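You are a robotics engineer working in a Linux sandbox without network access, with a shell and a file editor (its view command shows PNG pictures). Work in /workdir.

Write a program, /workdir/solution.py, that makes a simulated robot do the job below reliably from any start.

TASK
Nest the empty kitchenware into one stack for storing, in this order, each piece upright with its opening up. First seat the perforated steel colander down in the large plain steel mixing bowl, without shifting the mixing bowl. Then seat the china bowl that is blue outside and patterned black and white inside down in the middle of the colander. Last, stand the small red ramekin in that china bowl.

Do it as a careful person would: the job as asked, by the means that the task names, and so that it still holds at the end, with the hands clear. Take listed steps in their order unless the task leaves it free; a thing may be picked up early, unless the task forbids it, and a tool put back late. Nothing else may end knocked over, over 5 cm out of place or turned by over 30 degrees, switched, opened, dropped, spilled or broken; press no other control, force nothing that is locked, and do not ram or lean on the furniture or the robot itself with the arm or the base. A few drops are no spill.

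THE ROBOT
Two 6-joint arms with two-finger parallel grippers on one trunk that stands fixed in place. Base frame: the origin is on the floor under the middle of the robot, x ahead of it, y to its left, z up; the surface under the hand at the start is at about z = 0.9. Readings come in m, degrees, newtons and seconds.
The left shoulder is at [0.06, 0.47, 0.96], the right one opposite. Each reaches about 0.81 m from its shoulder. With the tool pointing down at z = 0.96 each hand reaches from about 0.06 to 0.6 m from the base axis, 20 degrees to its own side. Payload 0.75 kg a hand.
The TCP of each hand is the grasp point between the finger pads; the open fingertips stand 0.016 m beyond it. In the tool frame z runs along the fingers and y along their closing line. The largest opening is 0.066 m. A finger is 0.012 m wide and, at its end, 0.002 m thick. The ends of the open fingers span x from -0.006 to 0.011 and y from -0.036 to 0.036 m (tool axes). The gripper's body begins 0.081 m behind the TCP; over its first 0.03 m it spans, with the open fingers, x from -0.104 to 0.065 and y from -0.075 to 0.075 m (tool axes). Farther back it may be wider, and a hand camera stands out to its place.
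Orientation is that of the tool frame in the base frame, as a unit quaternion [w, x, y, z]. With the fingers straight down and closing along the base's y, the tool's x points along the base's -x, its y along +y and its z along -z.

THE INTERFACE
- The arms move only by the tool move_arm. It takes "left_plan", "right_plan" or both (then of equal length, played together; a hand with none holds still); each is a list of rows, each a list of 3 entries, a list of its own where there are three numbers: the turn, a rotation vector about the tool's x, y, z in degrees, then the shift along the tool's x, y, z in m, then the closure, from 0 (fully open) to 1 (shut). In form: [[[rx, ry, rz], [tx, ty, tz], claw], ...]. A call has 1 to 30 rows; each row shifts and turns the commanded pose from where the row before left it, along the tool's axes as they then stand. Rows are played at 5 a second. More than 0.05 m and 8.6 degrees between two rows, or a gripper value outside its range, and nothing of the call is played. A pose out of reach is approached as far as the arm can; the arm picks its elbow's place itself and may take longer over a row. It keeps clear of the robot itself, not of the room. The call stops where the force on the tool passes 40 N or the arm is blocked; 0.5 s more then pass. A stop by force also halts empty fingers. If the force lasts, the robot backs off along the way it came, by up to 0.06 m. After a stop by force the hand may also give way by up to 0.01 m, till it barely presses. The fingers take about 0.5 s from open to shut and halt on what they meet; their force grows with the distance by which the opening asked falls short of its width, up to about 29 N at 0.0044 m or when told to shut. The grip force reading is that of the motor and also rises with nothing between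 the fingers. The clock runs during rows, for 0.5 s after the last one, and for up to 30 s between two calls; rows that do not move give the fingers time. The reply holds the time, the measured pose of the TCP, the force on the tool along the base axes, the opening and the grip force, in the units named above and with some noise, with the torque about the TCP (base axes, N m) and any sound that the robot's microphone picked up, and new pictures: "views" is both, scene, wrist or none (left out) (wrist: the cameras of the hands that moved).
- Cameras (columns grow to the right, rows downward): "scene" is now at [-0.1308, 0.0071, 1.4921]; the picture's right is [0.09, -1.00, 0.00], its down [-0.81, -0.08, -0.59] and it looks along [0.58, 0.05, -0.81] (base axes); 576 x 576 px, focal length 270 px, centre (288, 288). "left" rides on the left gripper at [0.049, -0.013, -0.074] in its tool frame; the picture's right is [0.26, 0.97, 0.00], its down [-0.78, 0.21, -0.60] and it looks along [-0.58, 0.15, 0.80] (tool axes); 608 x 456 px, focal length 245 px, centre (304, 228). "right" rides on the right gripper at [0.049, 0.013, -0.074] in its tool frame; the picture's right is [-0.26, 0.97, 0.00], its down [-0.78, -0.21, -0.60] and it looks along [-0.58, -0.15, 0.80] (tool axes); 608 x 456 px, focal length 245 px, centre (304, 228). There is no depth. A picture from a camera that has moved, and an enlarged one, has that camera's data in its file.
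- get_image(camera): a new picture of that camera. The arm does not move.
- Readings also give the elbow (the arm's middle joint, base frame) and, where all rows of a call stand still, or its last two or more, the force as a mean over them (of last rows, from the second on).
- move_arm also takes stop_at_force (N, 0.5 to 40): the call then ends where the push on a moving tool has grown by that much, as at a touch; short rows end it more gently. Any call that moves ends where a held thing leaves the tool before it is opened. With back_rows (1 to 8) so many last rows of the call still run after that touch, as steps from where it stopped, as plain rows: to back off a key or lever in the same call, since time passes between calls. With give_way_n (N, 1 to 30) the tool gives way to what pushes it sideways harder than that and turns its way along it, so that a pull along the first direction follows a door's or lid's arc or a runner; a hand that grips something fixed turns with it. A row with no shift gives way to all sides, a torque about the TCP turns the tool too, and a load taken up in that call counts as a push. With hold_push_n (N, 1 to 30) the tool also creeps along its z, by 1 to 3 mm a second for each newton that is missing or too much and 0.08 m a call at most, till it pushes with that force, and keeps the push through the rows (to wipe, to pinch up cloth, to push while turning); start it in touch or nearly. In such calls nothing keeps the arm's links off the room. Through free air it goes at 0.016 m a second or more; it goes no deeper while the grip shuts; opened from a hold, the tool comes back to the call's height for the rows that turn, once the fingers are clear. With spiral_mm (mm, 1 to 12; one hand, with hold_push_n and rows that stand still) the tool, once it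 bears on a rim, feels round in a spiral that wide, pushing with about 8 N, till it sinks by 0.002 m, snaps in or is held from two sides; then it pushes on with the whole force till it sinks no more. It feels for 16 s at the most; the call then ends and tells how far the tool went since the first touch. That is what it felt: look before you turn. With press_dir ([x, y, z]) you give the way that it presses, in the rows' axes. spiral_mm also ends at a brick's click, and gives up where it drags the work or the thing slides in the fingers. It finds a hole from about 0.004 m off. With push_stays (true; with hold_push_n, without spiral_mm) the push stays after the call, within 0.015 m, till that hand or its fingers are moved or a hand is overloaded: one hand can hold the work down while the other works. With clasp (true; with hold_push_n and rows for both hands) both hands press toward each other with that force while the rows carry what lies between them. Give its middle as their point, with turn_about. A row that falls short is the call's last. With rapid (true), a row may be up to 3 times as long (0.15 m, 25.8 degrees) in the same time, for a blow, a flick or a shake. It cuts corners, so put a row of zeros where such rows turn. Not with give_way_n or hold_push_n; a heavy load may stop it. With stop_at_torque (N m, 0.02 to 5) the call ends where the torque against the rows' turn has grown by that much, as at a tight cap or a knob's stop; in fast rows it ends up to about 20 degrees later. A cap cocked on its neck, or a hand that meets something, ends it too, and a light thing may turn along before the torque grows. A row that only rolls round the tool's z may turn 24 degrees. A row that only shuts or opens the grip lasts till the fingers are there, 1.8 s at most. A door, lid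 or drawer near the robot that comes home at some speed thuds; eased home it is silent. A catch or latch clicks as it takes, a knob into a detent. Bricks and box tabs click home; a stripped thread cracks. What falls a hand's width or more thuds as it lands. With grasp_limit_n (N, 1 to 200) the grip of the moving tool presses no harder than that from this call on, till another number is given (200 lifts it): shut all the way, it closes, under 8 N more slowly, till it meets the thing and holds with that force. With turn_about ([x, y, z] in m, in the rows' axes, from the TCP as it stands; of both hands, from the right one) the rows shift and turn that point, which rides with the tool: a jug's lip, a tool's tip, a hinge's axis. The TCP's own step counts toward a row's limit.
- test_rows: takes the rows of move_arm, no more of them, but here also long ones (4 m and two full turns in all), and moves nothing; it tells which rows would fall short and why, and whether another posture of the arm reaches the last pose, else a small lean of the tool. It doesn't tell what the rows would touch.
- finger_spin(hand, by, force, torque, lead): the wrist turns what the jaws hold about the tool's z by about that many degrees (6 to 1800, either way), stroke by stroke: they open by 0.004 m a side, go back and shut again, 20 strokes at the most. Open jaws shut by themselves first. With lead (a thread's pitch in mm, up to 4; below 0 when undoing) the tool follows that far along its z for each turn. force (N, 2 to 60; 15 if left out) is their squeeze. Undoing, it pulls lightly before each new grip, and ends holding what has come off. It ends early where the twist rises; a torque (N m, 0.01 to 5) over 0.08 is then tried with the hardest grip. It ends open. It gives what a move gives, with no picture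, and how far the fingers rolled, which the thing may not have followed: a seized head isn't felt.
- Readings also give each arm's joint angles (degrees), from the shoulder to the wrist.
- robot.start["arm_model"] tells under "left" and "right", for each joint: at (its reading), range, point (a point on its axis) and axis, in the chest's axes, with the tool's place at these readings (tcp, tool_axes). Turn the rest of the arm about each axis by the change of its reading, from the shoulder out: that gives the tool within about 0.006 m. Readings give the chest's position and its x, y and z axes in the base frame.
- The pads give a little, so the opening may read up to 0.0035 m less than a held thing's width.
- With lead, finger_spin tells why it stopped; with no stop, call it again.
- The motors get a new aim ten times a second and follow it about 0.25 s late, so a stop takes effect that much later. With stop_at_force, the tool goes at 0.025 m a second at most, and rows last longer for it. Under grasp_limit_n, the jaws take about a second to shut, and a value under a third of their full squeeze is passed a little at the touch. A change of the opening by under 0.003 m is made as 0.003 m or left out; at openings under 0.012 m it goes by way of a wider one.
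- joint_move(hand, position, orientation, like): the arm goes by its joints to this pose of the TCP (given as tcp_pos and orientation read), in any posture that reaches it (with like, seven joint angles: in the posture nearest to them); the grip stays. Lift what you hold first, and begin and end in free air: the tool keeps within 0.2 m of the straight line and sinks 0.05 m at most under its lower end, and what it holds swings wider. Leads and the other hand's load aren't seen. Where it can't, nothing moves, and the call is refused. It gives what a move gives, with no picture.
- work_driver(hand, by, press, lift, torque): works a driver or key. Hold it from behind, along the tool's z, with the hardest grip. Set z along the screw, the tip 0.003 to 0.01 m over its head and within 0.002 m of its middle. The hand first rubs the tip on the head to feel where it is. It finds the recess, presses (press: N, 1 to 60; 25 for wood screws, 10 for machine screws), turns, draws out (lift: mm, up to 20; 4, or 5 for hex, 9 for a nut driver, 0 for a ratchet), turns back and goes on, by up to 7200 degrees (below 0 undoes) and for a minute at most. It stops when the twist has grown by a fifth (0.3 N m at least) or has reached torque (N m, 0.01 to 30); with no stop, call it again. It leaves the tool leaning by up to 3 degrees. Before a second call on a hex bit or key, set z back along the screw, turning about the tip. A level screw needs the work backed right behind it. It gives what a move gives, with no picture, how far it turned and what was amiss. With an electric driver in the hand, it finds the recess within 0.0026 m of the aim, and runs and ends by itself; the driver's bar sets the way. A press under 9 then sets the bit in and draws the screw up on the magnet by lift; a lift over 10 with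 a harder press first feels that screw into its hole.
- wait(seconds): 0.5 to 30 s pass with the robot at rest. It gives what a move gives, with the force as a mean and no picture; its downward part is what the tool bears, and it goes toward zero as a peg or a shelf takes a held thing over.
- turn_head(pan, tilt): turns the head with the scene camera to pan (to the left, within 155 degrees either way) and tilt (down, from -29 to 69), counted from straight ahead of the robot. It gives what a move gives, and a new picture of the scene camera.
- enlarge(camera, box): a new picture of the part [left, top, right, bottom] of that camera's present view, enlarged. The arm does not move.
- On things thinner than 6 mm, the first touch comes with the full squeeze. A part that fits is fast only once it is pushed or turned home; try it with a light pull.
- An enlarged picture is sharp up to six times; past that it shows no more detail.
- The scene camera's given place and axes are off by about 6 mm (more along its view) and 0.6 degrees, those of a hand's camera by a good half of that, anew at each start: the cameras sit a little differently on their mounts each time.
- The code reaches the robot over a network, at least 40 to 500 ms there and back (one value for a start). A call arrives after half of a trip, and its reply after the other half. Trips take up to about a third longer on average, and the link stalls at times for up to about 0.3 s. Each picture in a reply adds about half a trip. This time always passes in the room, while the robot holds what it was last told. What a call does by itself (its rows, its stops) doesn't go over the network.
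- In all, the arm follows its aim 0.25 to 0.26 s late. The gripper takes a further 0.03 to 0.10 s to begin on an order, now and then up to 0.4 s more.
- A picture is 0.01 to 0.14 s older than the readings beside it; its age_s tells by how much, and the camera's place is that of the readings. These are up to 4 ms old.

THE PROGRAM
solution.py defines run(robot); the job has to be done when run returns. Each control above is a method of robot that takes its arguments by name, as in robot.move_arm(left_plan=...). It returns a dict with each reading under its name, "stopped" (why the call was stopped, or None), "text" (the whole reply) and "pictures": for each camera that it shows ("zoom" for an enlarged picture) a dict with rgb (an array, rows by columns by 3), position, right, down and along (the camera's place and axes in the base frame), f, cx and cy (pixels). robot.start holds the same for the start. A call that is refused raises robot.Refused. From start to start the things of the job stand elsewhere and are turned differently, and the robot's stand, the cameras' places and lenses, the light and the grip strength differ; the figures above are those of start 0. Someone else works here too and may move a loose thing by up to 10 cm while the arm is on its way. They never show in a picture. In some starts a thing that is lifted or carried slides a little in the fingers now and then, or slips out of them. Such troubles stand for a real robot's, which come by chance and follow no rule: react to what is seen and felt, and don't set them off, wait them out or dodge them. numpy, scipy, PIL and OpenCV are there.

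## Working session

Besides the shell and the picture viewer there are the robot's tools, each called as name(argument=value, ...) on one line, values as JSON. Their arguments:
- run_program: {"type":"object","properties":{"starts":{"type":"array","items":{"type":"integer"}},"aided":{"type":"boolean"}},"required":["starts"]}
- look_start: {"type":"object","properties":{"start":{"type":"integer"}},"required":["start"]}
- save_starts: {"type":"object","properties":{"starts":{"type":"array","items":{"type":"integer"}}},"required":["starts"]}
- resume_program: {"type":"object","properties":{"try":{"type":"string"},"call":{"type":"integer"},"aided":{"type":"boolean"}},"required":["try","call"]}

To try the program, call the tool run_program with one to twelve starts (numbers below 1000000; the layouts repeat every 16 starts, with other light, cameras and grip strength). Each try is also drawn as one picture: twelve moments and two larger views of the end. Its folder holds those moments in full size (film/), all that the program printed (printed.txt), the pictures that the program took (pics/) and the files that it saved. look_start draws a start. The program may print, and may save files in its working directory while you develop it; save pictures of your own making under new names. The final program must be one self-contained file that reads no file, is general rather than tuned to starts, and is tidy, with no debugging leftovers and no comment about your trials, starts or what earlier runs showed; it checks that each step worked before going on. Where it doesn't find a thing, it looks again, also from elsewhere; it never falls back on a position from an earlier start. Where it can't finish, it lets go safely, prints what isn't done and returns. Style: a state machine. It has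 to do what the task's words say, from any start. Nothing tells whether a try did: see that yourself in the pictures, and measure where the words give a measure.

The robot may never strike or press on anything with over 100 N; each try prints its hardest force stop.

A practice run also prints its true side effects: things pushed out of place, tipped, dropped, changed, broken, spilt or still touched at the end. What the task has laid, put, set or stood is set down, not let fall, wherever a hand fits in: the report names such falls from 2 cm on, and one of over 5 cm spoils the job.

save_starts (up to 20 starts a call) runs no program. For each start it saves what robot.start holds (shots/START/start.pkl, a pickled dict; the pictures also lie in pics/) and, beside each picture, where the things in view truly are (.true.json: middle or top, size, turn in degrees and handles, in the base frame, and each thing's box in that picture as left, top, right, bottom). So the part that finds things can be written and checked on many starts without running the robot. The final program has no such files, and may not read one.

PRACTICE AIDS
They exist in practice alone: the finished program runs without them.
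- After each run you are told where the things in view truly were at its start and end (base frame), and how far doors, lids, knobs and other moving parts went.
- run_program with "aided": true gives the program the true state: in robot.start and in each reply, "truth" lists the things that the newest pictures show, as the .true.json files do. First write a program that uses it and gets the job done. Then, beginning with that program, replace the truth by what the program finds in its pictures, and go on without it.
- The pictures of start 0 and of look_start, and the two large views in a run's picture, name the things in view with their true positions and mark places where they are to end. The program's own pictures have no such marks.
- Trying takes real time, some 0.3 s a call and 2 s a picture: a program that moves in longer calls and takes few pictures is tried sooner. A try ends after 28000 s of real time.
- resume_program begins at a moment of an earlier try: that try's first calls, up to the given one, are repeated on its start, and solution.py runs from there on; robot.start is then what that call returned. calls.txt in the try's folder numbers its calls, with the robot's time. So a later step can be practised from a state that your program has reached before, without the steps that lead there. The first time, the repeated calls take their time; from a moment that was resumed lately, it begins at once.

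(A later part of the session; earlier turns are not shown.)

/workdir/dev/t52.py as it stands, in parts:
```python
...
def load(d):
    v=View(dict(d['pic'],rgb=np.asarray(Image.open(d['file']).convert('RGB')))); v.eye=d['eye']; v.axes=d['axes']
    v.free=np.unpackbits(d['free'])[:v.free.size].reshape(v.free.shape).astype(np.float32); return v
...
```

resume_program(try="029_start5", call=26, aided=true)

```text
start 5: the program ran to its end; ended at 198 s after 88 calls; force stops 0; side effects: none; picture: runs/032_start5/film.png
truly, at the start (base frame, m): colander middle [0.41, 0.28, 0.962], turned -90.0 degrees; steel mixing bowl middle [0.4, 0.0, 0.962], turned -90.0 degrees; serving bowl middle [0.326, -0.28, 0.937], turned -119.0 degrees; ramekin middle [0.603, -0.296, 0.923], turned 146.0 degrees; pork rind middle [0.555, -0.475, 0.946], turned -72.0 degrees; pork rind middle [0.581, -0.476, 0.957], turned -104.0 degrees; hot plate knob middle [0.57, 0.487, 0.942], turned to -90.0 degrees (shut -90.0, open 90.0); pork rind middle [0.581, -0.485, 0.939], turned -68.0 degrees; pork rind middle [0.586, -0.43, 0.934], turned -150.0 degrees; pork rind middle [0.587, -0.517, 0.931], turned -36.0 degrees; pork rind middle [0.6, -0.529, 0.95], turned -49.0 degrees; pork rind middle [0.604, -0.441, 0.945], turned -147.0 degrees; pork rind middle [0.608, -0.417, 0.948], turned -142.0 degrees; pork rind middle [0.604, -0.464, 0.933], turned -166.0 degrees; pork rind middle [0.621, -0.493, 0.958], turned 22.0 degrees; pork rind middle [0.614, -0.508, 0.941], turned -25.0 degrees
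truly, at the end (base frame, m): colander middle [0.389, 0.001, 0.974], turned -91.0 degrees; steel mixing bowl middle [0.388, 0.001, 0.962], turned -101.0 degrees; serving bowl middle [0.326, -0.28, 0.937], turned -119.0 degrees; ramekin middle [0.603, -0.296, 0.923], turned 146.0 degrees; hot plate knob middle [0.57, 0.487, 0.942], turned to -90.0 degrees (shut -90.0, open 90.0); tea towel middle [0.365, 0.811, 0.903], its own corners [[0.265, 0.684, 0.901], [0.271, 0.684, 0.903], [0.27, 0.692, 0.904], [0.267, 0.695, 0.907]], 26% lying open; left table drawer middle [0.449, 0.59, 0.765], slid to 0.0 (shut 0.0, open 0.34); saucepan middle [0.664, 0.598, 1.032], turned 142.0 degrees
truly, parts that move: hot plate knob turns from -90 (shut) to 90 (open) degrees: -90 at the start, -90 to -90 on the way, -90 at the end; left table drawer slides from 0 (shut) to 340 (open) mm: 0 at the start, 0 to 0 on the way, 0 at the end; blender speed dial turns from -60 (shut) to 60 (open) degrees: -60 at the start, -60 to -60 on the way, -60 at the end; blender pulse button slides from 0 (shut) to 3 (open) mm: -0 at the start, -0 to -0 on the way, -0 at the end; middle table drawer slides from 0 (shut) to 340 (open) mm: 0 at the start, 0 to 0 on the way, 0 at the end; right table drawer slides from 0 (shut) to 340 (open) mm: 0 at the start, 0 to 0 on the way, 0 at the end
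replaying 029_start5 26
LOST 0.171 began 0.2 stopped 0.008 bowl was [392.5  -0.8] ('mix', [0.397, 0.065, 0.983], 47) ('col', [0.405, 0.147, 1.008], 6)
colander: lost on purpose
The stack is not where it was.
colander: it had to be lifted off the stack
colander: it is not where it was
Not done: nesting the china bowl, the ramekin.
```

```bash
cd /workdir && awk '/^LOST/{f=1} f' runs/032_start5/dev.txt | grep -v "speckle" | cut -c1-190 | sed -n 9,75p
```

```text
== locate colander t=47.5
   #28 fit col s s=0.08 FAIL move=[4.5 4.3 8.2] axis=[-5.7  1. ] err=[  -1.8 -144.6  -27.5] true=[ 405.  147. 1008.] tilt 6
   #28 fit col s s=0.23 FAIL move=[-13.7  42.8  47.9] axis=[ 12.2 -30.2] err=[-39.5 -72.   23. ] true=[ 405.  147. 1008.] tilt 6
   #30 fit mix s s=0.05 FAIL move=[ 0.4 -6.5 -0.2] axis=[0.3 0.2] err=[ -4.4 -72.5 -20.7] true=[397.  65. 983.] tilt 47
   #31 fit col s s=0.59 move=[-7.2 -2.8  1.1] axis=[-5.5  0.7] err=[-3.7 -1.3 -4.1] true=[ 405.  147. 1008.] tilt 6
      find_handles 88 0.28
== locate_stack colander t=55.2
   #33 fit mix s s=0.05 FAIL move=[3.4 2.9 0.2] axis=[ 0. -0.] err=[ -1.1 -62.8 -20.3] true=[397.  65. 983.] tilt 47
The stack is not where it was.
   #35 fit mix s s=0.19 FAIL move=[-17.4  -0.9 -18.4] axis=[-0.  -0.9] err=[ 93.1 -25.6 -38.9] true=[397.  65. 983.] tilt 47
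   #36 fit mix s s=0.12 FAIL move=[-3.7  3.2  3.3] axis=[-0.4 -0.6] err=[   2.3 -141.9  -17.2] true=[397.  65. 983.] tilt 47
   #38 fit mix s s=0.15 FAIL move=[19.8 -2.2 -4.5] axis=[ 0.5 -0.3] err=[-165.2 -122.7  -25. ] true=[397.  65. 983.] tilt 47
   #39 fit mix s s=0.18 FAIL move=[ 8.8 -3.5  7.2] axis=[0.4 0.1] err=[ 63.8 -29.4 -13.3] true=[397.  65. 983.] tilt 47
   #41 fit mix s s=0.15 FAIL move=[ 6.5 18.8 22.9] axis=[ 0.7 -0.2] err=[-183.7  -96.7    2.4] true=[397.  65. 983.] tilt 47
      plan_pinch left 121 [r 111 d 26 [14. -0.]] gap 0.046 cost 21.3
== approach colander t=66.7
   #42 l t=71.1 p=[ 322.8  258.7 1122.4] lag=[-1.2  1.3  5.5] F=10 gap=46.1 over=-143 
== close_in colander t=71.1
   #43 fit col l s=0.57 move=[21.9 10.  -3.1] axis=[-5.3  4.2] err=[18.   4.9 -7. ] true=[ 405.  147. 1008.] tilt 6
   #44 l t=74.5 p=[ 360.5  254.7 1049.5] lag=[-0.5  3.   6.7] F=8 gap=46.1 over=-180 
   #45 l t=76.1 p=[ 361.3  250.1 1041.5] lag=[-0.7  2.2  7.5] F=8 gap=46.1 over=-182 
== grasp colander t=76.1
   #46 l t=78.0 p=[ 362.2  250.5 1040.1] lag=[0.2 2.6 6.1] F=5 gap=2.7 over=-182 
== lift colander t=78.0
   #47 l t=81.5 p=[ 364.6  251.7 1175. ] lag=[-2.   4.3 -1.8] F=25 gap=2.7 over=-59 
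   #48 fit col l s=0.64 move=[-2.5  4.  -2.8] axis=[-2.7 -2.5] err=[ 20.   10.6 -11.9] true=[ 402.  152. 1131.] tilt 3
== set_aside colander t=81.5
colander: it had to be lifted off the stack
== recover colander t=81.5
== put_back colander t=81.5
   #49 l t=85.3 p=[ 386.   408.5 1171.3] lag=[ 6.1  3.5 -7.8] F=16 gap=2.7 over=-54 
   #50 l t=86.7 p=[ 385.7  408.6 1171.3] lag=[ 5.8  3.6 -7.8] F=15 gap=2.7 over=-54 
   #51 l t=93.6 p=[ 378.2  405.2 1055.5] lag=[ 2.1  3.3 -6.1] F=15 gap=2.9 over=-140 
   #52 l t=97.2 p=[ 374.6  403.4 1008.6] lag=[ 0.1  2.8 -3.3] F=11 gap=2.9 over=-176 
   #53 l t=99.2 p=[ 374.9  401.5 1009.1] lag=[ 0.4  0.9 -2.8] F=11 gap=21.8 over=-176 
   #54 l t=101.0 p=[ 372.9  406.5 1019.3] lag=[ 0.   0.8 -7.7] F=10 gap=21.8 over=-165 
   #55 l t=103.0 p=[ 373.4  406.8 1020.3] lag=[ 0.5  1.1 -6.7] F=8 gap=33.8 over=-165 
   #56 l t=105.4 p=[ 369.1  419.3 1063.7] lag=[ 0.2  0.8 -6.9] F=11 gap=33.8 over=-134 
   #57 l t=107.2 p=[ 366.4  422.6 1121.5] lag=[-3.   3.  -1.2] F=16 gap=33.8 over=-97 
   #58 l t=109.6 p=[ 302.1  473.6 1154.4] lag=[ 2.2  3.6 -5.6] F=10 gap=33.8 over=-43 
== locate colander t=109.6
   #60 fit col s s=0.50 move=[-8.4  3.2  3.4] axis=[ 3.4 -0.2] err=[ -20.6 -292.3   13.5] true=[401. 295. 962.] tilt 0
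      find_handles 176 0.23
   #62 fit mix s s=0.68 move=[-9.6  3.8 -0.8] axis=[-0.1  0.1] err=[-6.  -1.1 -0.3] true=[389.   4. 962.] tilt 0
   #64 fit col s s=0.71 move=[ 2.1 -1.3 -3.9] axis=[0.2 0.2] err=[-4.1 -1.5 -3.4] true=[401. 295. 962.] tilt 0
      find_handles 81 0.71
== locate_stack colander t=115.3
   #66 fit mix s s=0.68 move=[-9.6  3.8 -0.9] axis=[-0.1  0.1] err=[-6.  -1.1 -0.4] true=[389.   4. 962.] tilt 0
      plan_pinch left 112 [r 111 d 26 [14. -0.]] gap 0.046 cost 19.2
      plan_pinch right -134 [r 113 d 20 [49. 18.]] gap 0.03 cost 88.5
== sight_stack colander t=118.0
   #67 r t=123.1 p=[ 219.6 -231.4 1313.6] lag=[-3.7 -0.8  0.4] F=26 gap=65.9 over=-17 
   #68 fit mix r s=0.79 move=[ 41.5 -14.9  -0.8] axis=[-1.1  1.1] err=[ 36.7 -17.1  -0.3] true=[389.   4. 962.] tilt 0
   #69 fit mix r s=0.81 move=[ 42.6 -14.3  -0.4] axis=[-0.7  1. ] err=[ 37.3 -16.3   0.1] true=[389.   4. 962.] tilt 0
== approach colander t=123.1
   #70 l t=126.9 p=[ 344.5  413.2 1085.6] lag=[-0.6  2.5  1.8] F=12 gap=45.8 over=-120 
== close_in colander t=126.9
   #71 fit col l s=0.16 FAIL move=[ 13.8   2.2 -12.2] axis=[ 2.1 -2.9] err=[-64.8 -61.3 -11.6] true=[469. 358. 962.] tilt 0
colander: it is not where it was
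== recover colander t=126.9
   #72 l t=129.8 p=[ 340.2  422.  1127.2] lag=[-1.5  1.8 -1.3] F=15 gap=45.8 over=-89 
   #73 l t=131.3 p=[ 338.1  425.8 1144.8] lag=[-3.   3.2  0.5] F=16 gap=45.8 over=-78 
   #74 l t=133.5 p=[ 303.   473.5 1155. ] lag=[ 3.1  3.5 -5. ] F=6 gap=45.8 over=-43 
   #75 r t=136.7 p=[ 296.7 -468.7 1164. ] lag=[-3.2  1.3  4. ] F=9 gap=65.9 over=-43 
== locate colander t=136.7
   #77 fit col s s=0.50 move=[-9.7 -0.2 -0.2] axis=[-2.9  0.1] err=[ -92.7 -355.3    9.9] true=[469. 358. 962.] tilt 0
      find_handles 177 0.35
```

resume_program(try="029_start6", call=27, aided=true)

```text
start 6: the program ran to its end; ended at 147 s after 74 calls; force stops 0; side effects: none; picture: runs/033_start6/film.png
truly, at the start (base frame, m): colander middle [0.41, 0.18, 0.962], turned -90.0 degrees; steel mixing bowl middle [0.4, -0.1, 0.962], turned -90.0 degrees; serving bowl middle [0.368, -0.43, 0.937], turned 78.0 degrees; ramekin middle [0.668, -0.308, 0.923], turned -177.0 degrees; hot plate knob middle [0.57, 0.387, 0.942], turned to -90.0 degrees (shut -90.0, open 90.0); tea towel middle [0.365, 0.711, 0.903], its own corners [[0.265, 0.584, 0.901], [0.271, 0.584, 0.903], [0.27, 0.592, 0.904], [0.267, 0.595, 0.907]], 26% lying open; left table drawer middle [0.449, 0.49, 0.765], slid to 0.0 (shut 0.0, open 0.34); saucepan middle [0.664, 0.498, 1.032], turned 142.0 degrees; blender pulse button middle [0.603, -0.13, 0.949], slid to -0.0 (shut 0.0, open 0.003); blender lid middle [0.695, -0.099, 1.248], turned 89.0 degrees; clear filler cap middle [0.695, -0.098, 1.245], turned 89.0 degrees; blender jar middle [0.695, -0.111, 1.138], turned 89.0 degrees
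truly, at the end (base frame, m): colander middle [0.392, -0.093, 0.974], turned -75.0 degrees; steel mixing bowl middle [0.392, -0.093, 0.962], turned -109.0 degrees; serving bowl middle [0.368, -0.43, 0.937], turned 78.0 degrees; ramekin middle [0.668, -0.308, 0.923], turned -177.0 degrees; hot plate knob middle [0.57, 0.387, 0.942], turned to -90.0 degrees (shut -90.0, open 90.0); tea towel middle [0.365, 0.711, 0.903], its own corners [[0.265, 0.584, 0.901], [0.271, 0.584, 0.903], [0.27, 0.592, 0.904], [0.267, 0.595, 0.907]], 26% lying open; left table drawer middle [0.449, 0.49, 0.765], slid to 0.0 (shut 0.0, open 0.34); saucepan middle [0.664, 0.498, 1.032], turned 142.0 degrees
truly, parts that move: hot plate knob turns from -90 (shut) to 90 (open) degrees: -90 at the start, -90 to -90 on the way, -90 at the end; left table drawer slides from 0 (shut) to 340 (open) mm: 0 at the start, 0 to 0 on the way, 0 at the end; blender pulse button slides from 0 (shut) to 3 (open) mm: -0 at the start, -0 to -0 on the way, -0 at the end; middle table drawer slides from 0 (shut) to 340 (open) mm: 0 at the start, 0 to 0 on the way, 0 at the end; blender speed dial turns from -60 (shut) to 60 (open) degrees: -60 at the start, -60 to -60 on the way, -60 at the end
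replaying 029_start6 27
LOST 0.145 began 0.158 stopped 0.034 bowl was [ 398.3 -103.1] ('mix', [0.377, -0.032, 0.983], 47) ('col', [0.375, 0.048, 1.006], 15)
colander: lost on purpose
The stack is not where it was.
colander: it had to be lifted off the stack
Not done: nesting the china bowl, the ramekin.
```

resume_program(try="029_start7", call=27, aided=true)

```text
start 7: the program crashed; ended at 53 s after 0 calls; force stops 0; side effects: mixing bowl tipped; mixing bowl was pushed out of place; picture: runs/034_start7/film.png
truly, at the start (base frame, m): colander middle [0.46, 0.23, 0.962], turned -90.0 degrees; steel mixing bowl middle [0.398, -0.125, 0.962], turned -174.0 degrees; serving bowl middle [0.365, -0.418, 0.937], turned -7.0 degrees; ramekin middle [0.634, -0.264, 0.923], turned 123.0 degrees; hot plate knob middle [0.62, 0.437, 0.942], turned to -90.0 degrees (shut -90.0, open 90.0); tea towel middle [0.415, 0.761, 0.903], its own corners [[0.315, 0.634, 0.901], [0.321, 0.634, 0.903], [0.32, 0.642, 0.904], [0.317, 0.645, 0.907]], 26% lying open; left table drawer middle [0.499, 0.54, 0.765], slid to 0.0 (shut 0.0, open 0.34)
truly, at the end (base frame, m): colander middle [0.479, -0.025, 0.997], turned -39.0 degrees; steel mixing bowl middle [0.44, -0.073, 0.983], turned 170.0 degrees; serving bowl middle [0.365, -0.418, 0.937], turned -7.0 degrees; ramekin middle [0.634, -0.264, 0.923], turned 123.0 degrees; pork rind middle [0.605, -0.525, 0.946], turned -72.0 degrees; hot plate knob middle [0.62, 0.437, 0.942], turned to -90.0 degrees (shut -90.0, open 90.0); pork rind middle [0.631, -0.526, 0.957], turned -104.0 degrees; tea towel middle [0.415, 0.761, 0.903], its own corners [[0.315, 0.634, 0.901], [0.321, 0.634, 0.903],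 [0.32, 0.642, 0.904], [0.317, 0.645, 0.907]], 26% lying open; pork rind middle [0.631, -0.535, 0.939], turned -68.0 degrees; pork rind middle [0.654, -0.491, 0.945], turned -147.0 degrees; pork rind middle [0.658, -0.467, 0.948], turned -142.0 degrees; pork rind middle [0.637, -0.567, 0.931], turned -36.0 degrees; pork rind middle [0.65, -0.579, 0.95], turned -49.0 degrees; pork rind middle [0.654, -0.514, 0.933], turned -166.0 degrees; pork rind middle [0.671, -0.543, 0.958], turned 22.0 degrees; pork rind middle [0.664, -0.558, 0.941], turned -25.0 degrees
truly, parts that move: hot plate knob turns from -90 (shut) to 90 (open) degrees: -90 at the start, -90 to -90 on the way, -90 at the end; left table drawer slides from 0 (shut) to 340 (open) mm: 0 at the start, 0 to 0 on the way, 0 at the end; blender speed dial turns from -60 (shut) to 60 (open) degrees: -60 at the start, -60 to -60 on the way, -60 at the end; blender pulse button slides from 0 (shut) to 3 (open) mm: -0 at the start, -0 to -0 on the way, -0 at the end; middle table drawer slides from 0 (shut) to 340 (open) mm: 0 at the start, 0 to 0 on the way, 0 at the end
no match
```

resume_program(try="029_start8", call=27, aided=true)

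```text
start 8: the program ran to its end; ended at 163 s after 76 calls; force stops 0; side effects: none; picture: runs/035_start8/film.png
truly, at the start (base frame, m): colander middle [0.41, 0.23, 0.962], turned -90.0 degrees; steel mixing bowl middle [0.4, -0.05, 0.962], turned -90.0 degrees; serving bowl middle [0.39, -0.369, 0.937], turned 27.0 degrees; ramekin middle [0.644, -0.27, 0.923], turned 148.0 degrees; hot plate knob middle [0.57, 0.437, 0.942], turned to -90.0 degrees (shut -90.0, open 90.0); tea towel middle [0.365, 0.761, 0.903], its own corners [[0.265, 0.634, 0.901], [0.271, 0.634, 0.903], [0.27, 0.642, 0.904], [0.267, 0.645, 0.907]], 26% lying open; left table drawer middle [0.449, 0.54, 0.765], slid to 0.0 (shut 0.0, open 0.34); saucepan middle [0.664, 0.548, 1.032], turned 142.0 degrees
truly, at the end (base frame, m): colander middle [0.395, -0.082, 0.974], turned -67.0 degrees; steel mixing bowl middle [0.394, -0.082, 0.962], turned -100.0 degrees; serving bowl middle [0.39, -0.369, 0.937], turned 27.0 degrees; ramekin middle [0.644, -0.27, 0.923], turned 148.0 degrees; hot plate knob middle [0.57, 0.437, 0.942], turned to -90.0 degrees (shut -90.0, open 90.0); tea towel middle [0.365, 0.761, 0.903], its own corners [[0.265, 0.634, 0.901], [0.271, 0.634, 0.903], [0.27, 0.642, 0.904], [0.267, 0.645, 0.907]], 26% lying open; left table drawer middle [0.449, 0.54, 0.765], slid to 0.0 (shut 0.0, open 0.34); saucepan middle [0.664, 0.548, 1.032], turned 142.0 degrees
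truly, parts that move: hot plate knob turns from -90 (shut) to 90 (open) degrees: -90 at the start, -90 to -90 on the way, -90 at the end; left table drawer slides from 0 (shut) to 340 (open) mm: 0 at the start, 0 to 0 on the way, 0 at the end; middle table drawer slides from 0 (shut) to 340 (open) mm: 0 at the start, 0 to 0 on the way, 0 at the end; blender speed dial turns from -60 (shut) to 60 (open) degrees: -60 at the start, -60 to -60 on the way, -60 at the end; blender pulse button slides from 0 (shut) to 3 (open) mm: -0 at the start, -0 to -0 on the way, -0 at the end
replaying 029_start8 27
LOST 0.152 began 0.17 stopped 0.044 bowl was [393.7 -57.3] ('mix', [0.394, -0.015, 0.983], 47) ('col', [0.396, 0.065, 1.004], 8)
colander: lost on purpose
The stack is not where it was.
colander: it had to be lifted off the stack
Not done: nesting the china bowl, the ramekin.
```

resume_program(try="029_start9", call=26, aided=true)

```text
start 9: the program ran to its end; ended at 157 s after 83 calls; force stops 0; side effects: mixing bowl was pushed out of place; picture: runs/036_start9/film.png
truly, at the start (base frame, m): colander middle [0.41, 0.28, 0.962], turned -90.0 degrees; steel mixing bowl middle [0.4, 0.0, 0.962], turned -90.0 degrees; serving bowl middle [0.331, -0.352, 0.937], turned -52.0 degrees; ramekin middle [0.652, -0.199, 0.923], turned 77.0 degrees; pork rind middle [0.555, -0.475, 0.946], turned -72.0 degrees; pork rind middle [0.581, -0.476, 0.957], turned -104.0 degrees; hot plate knob middle [0.57, 0.487, 0.942], turned to -90.0 degrees (shut -90.0, open 90.0); pork rind middle [0.567, -0.46, 0.932], turned -95.0 degrees; pork rind middle [0.581, -0.485, 0.939], turned -68.0 degrees; pork rind middle [0.586, -0.43, 0.934], turned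 -150.0 degrees; pork rind middle [0.587, -0.517, 0.931], turned -36.0 degrees; pork rind middle [0.6, -0.529, 0.95], turned -49.0 degrees; pork rind middle [0.604, -0.441, 0.945], turned -147.0 degrees; pork rind middle [0.608, -0.417, 0.948], turned -142.0 degrees; pork rind middle [0.604, -0.464, 0.933], turned -166.0 degrees; pork rind middle [0.621, -0.493, 0.958], turned 22.0 degrees
truly, at the end (base frame, m): colander middle [0.388, -0.005, 0.974], turned -117.0 degrees; steel mixing bowl middle [0.388, -0.004, 0.962], turned -122.0 degrees; serving bowl middle [0.331, -0.352, 0.937], turned -52.0 degrees; ramekin middle [0.652, -0.199, 0.923], turned 77.0 degrees; hot plate knob middle [0.57, 0.487, 0.942], turned to -90.0 degrees (shut -90.0, open 90.0); tea towel middle [0.365, 0.811, 0.903], its own corners [[0.265, 0.684, 0.901], [0.271, 0.684, 0.903], [0.27, 0.692, 0.904], [0.267, 0.695, 0.907]], 26% lying open; left table drawer middle [0.449, 0.59, 0.765], slid to 0.0 (shut 0.0, open 0.34); saucepan middle [0.664, 0.598, 1.032], turned 142.0 degrees
truly, parts that move: hot plate knob turns from -90 (shut) to 90 (open) degrees: -90 at the start, -90 to -90 on the way, -90 at the end; left table drawer slides from 0 (shut) to 340 (open) mm: 0 at the start, 0 to 0 on the way, 0 at the end; middle table drawer slides from 0 (shut) to 340 (open) mm: 0 at the start, 0 to 0 on the way, 0 at the end; blender speed dial turns from -60 (shut) to 60 (open) degrees: -60 at the start, -60 to -60 on the way, -60 at the end; blender pulse button slides from 0 (shut) to 3 (open) mm: -0 at the start, -0 to -0 on the way, -0 at the end
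replaying 029_start9 26
LOST 0.154 began 0.184 stopped 0.055 bowl was [402.7 -10.2] ('mix', [0.379, -0.015, 0.971], 13) ('col', [0.482, 0.189, 0.962], 0)
colander: lost on purpose
The stack is not where it was.
colander: it had to be lifted off the stack
Not done: nesting the china bowl, the ramekin.
```

resume_program(try="029_start4", call=26, aided=true)

```text
start 4: the program ran to its end; ended at 48 s after 3 calls; force stops 0; side effects: none; picture: runs/037_start4/film.png
truly, at the start (base frame, m): colander middle [0.424, 0.349, 0.962], turned 7.0 degrees; steel mixing bowl middle [0.37, 0.062, 0.962], turned 178.0 degrees; serving bowl middle [0.34, -0.226, 0.937], turned 39.0 degrees; ramekin middle [0.579, -0.126, 0.923], turned 40.0 degrees; pork rind middle [0.555, -0.375, 0.946], turned -72.0 degrees; pork rind middle [0.581, -0.376, 0.957], turned -104.0 degrees; pork rind middle [0.6, -0.429, 0.95], turned -49.0 degrees; pork rind middle [0.581, -0.385, 0.939], turned -68.0 degrees; hot plate knob middle [0.57, 0.587, 0.942], turned to -90.0 degrees (shut -90.0, open 90.0); pork rind middle [0.587, -0.417, 0.931], turned -36.0 degrees; pork rind middle [0.614, -0.408, 0.941], turned -25.0 degrees; pork rind middle [0.621, -0.393, 0.958], turned 22.0 degrees; pork rind middle [0.619, -0.38, 0.941], turned 174.0 degrees; pork rind middle [0.634, -0.428, 0.949], turned -23.0 degrees; large glass bowl middle [0.615, -0.375, 0.938], turned -90.0 degrees; pork rind middle [0.608, -0.317, 0.948], turned -142.0 degrees
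truly, at the end (base frame, m): colander middle [0.352, 0.075, 0.974], turned 37.0 degrees; steel mixing bowl middle [0.353, 0.075, 0.962], turned 158.0 degrees; serving bowl middle [0.34, -0.226, 0.937], turned 39.0 degrees; ramekin middle [0.579, -0.126, 0.923], turned 40.0 degrees; pork rind middle [0.555, -0.375, 0.946], turned -72.0 degrees; pork rind middle [0.581, -0.376, 0.957], turned -104.0 degrees; hot plate knob middle [0.57, 0.587, 0.942], turned to -90.0 degrees (shut -90.0, open 90.0); pork rind middle [0.6, -0.429, 0.95], turned -49.0 degrees; pork rind middle [0.581, -0.385, 0.939], turned -68.0 degrees; pork rind middle [0.587, -0.417, 0.931], turned -36.0 degrees; pork rind middle [0.614, -0.408, 0.941], turned -25.0 degrees; pork rind middle [0.621, -0.393, 0.958], turned 22.0 degrees; pork rind middle [0.619, -0.38, 0.941], turned 174.0 degrees; pork rind middle [0.634, -0.428, 0.949], turned -23.0 degrees; large glass bowl middle [0.615, -0.375, 0.938], turned -90.0 degrees; pork rind middle [0.608, -0.317, 0.948], turned -142.0 degrees
truly, parts that move: hot plate knob turns from -90 (shut) to 90 (open) degrees: -90 at the start, -90 to -90 on the way, -90 at the end; left table drawer slides from 0 (shut) to 340 (open) mm: 0 at the start, 0 to 0 on the way, 0 at the end; blender speed dial turns from -60 (shut) to 60 (open) degrees: -60 at the start, -60 to -60 on the way, -60 at the end; middle table drawer slides from 0 (shut) to 340 (open) mm: 0 at the start, 0 to 0 on the way, 0 at the end
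replaying 029_start4 26
LOST 0.179 began 0.203 stopped 0.002 bowl was [362.4  51.5] ('mix', [0.353, 0.075, 0.962], 0) ('col', [0.352, 0.075, 0.974], 3)
colander: lost on purpose
The mixing bowl has shifted.
Not done: nesting the china bowl, the ramekin.
```

```bash
cd /workdir/dev && cat p1_base.py p2_vision.py p3_arm.py p4_plan.py p5_job.py > core.py && (cat core.py dev_tail.py; echo "_WINDOW=(0.145,0.195); _EARLY=0; _GIVEUP=4; _TRY,_N='029_start7',27"; cat exp_rim.py exp_replay.py) > ../solution.py; python3 -m py_compile ../solution.py; sed -n 20,29p ../runs/029_start7/calls.txt; python3 - <<'E'
import pickle
L=pickle.load(open('/workdir/runs/029_start7/log.pkl','rb'))['log']
print([(k,e['call'],e.get('clock')) for k,e in enumerate(L)][20:29])
E
```

```text
20 37.2 s move_arm
21 39.1 s move_arm
22 39.5 s get_image
23 41.8 s move_arm
24 43.7 s move_arm
25 46.4 s move_arm
26 50.1 s move_arm
27 53.0 s move_arm
28 54.3 s turn_head
29 54.9 s enlarge
[(20, 'move_arm', 37.2), (21, 'move_arm', 39.1), (22, 'get_image', None), (23, 'move_arm', 41.8), (24, 'move_arm', 43.7), (25, 'move_arm', 46.4), (26, 'move_arm', 50.1), (27, 'move_arm', 53.0), (28, 'turn_head', 54.3)]
```

resume_program(try="029_start7", call=27, aided=true)

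```text
start 7: the program ran to its end; ended at 194 s after 76 calls; force stops 0; side effects: none; picture: runs/038_start7/film.png
truly, at the start (base frame, m): colander middle [0.46, 0.23, 0.962], turned -90.0 degrees; steel mixing bowl middle [0.398, -0.125, 0.962], turned -174.0 degrees; serving bowl middle [0.365, -0.418, 0.937], turned -7.0 degrees; ramekin middle [0.634, -0.264, 0.923], turned 123.0 degrees; hot plate knob middle [0.62, 0.437, 0.942], turned to -90.0 degrees (shut -90.0, open 90.0); tea towel middle [0.415, 0.761, 0.903], its own corners [[0.315, 0.634, 0.901], [0.321, 0.634, 0.903], [0.32, 0.642, 0.904], [0.317, 0.645, 0.907]], 26% lying open; left table drawer middle [0.499, 0.54, 0.765], slid to 0.0 (shut 0.0, open 0.34)
truly, at the end (base frame, m): colander middle [0.399, -0.119, 0.974], turned 8.0 degrees; steel mixing bowl middle [0.399, -0.119, 0.962], turned 177.0 degrees; serving bowl middle [0.365, -0.418, 0.937], turned -7.0 degrees; ramekin middle [0.634, -0.264, 0.923], turned 123.0 degrees; hot plate knob middle [0.62, 0.437, 0.942], turned to -90.0 degrees (shut -90.0, open 90.0); tea towel middle [0.415, 0.761, 0.903], its own corners [[0.315, 0.634, 0.901], [0.321, 0.634, 0.903], [0.32, 0.642, 0.904], [0.317, 0.645, 0.907]], 26% lying open; left table drawer middle [0.499, 0.54, 0.765], slid to 0.0 (shut 0.0, open 0.34)
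truly, parts that move: hot plate knob turns from -90 (shut) to 90 (open) degrees: -90 at the start, -90 to -90 on the way, -90 at the end; left table drawer slides from 0 (shut) to 340 (open) mm: 0 at the start, 0 to 0 on the way, 0 at the end; middle table drawer slides from 0 (shut) to 340 (open) mm: 0 at the start, 0 to 0 on the way, 0 at the end; blender speed dial turns from -60 (shut) to 60 (open) degrees: -60 at the start, -60 to -60 on the way, -60 at the end; blender pulse button slides from 0 (shut) to 3 (open) mm: -0 at the start, -0 to -0 on the way, -0 at the end
LOST 0.183 began 0.197 stopped 0.049 bowl was [ 397.6 -125.3] ('mix', [0.43, -0.066, 0.984], 46) ('col', [0.468, -0.017, 0.999], 8)
colander: lost on purpose
The stack is not where it was.
colander: it had to be lifted off the stack
Not done: nesting the china bowl, the ramekin.
```

```bash
cd /workdir/dev && (cat core.py dev_tail.py; echo "_WINDOW=(0.12,0.20); _EARLY=0; _GIVEUP=5"; cat exp_rim.py) > ../solution.py; python3 -m py_compile ../solution.py; echo ok
```

```text
ok
```

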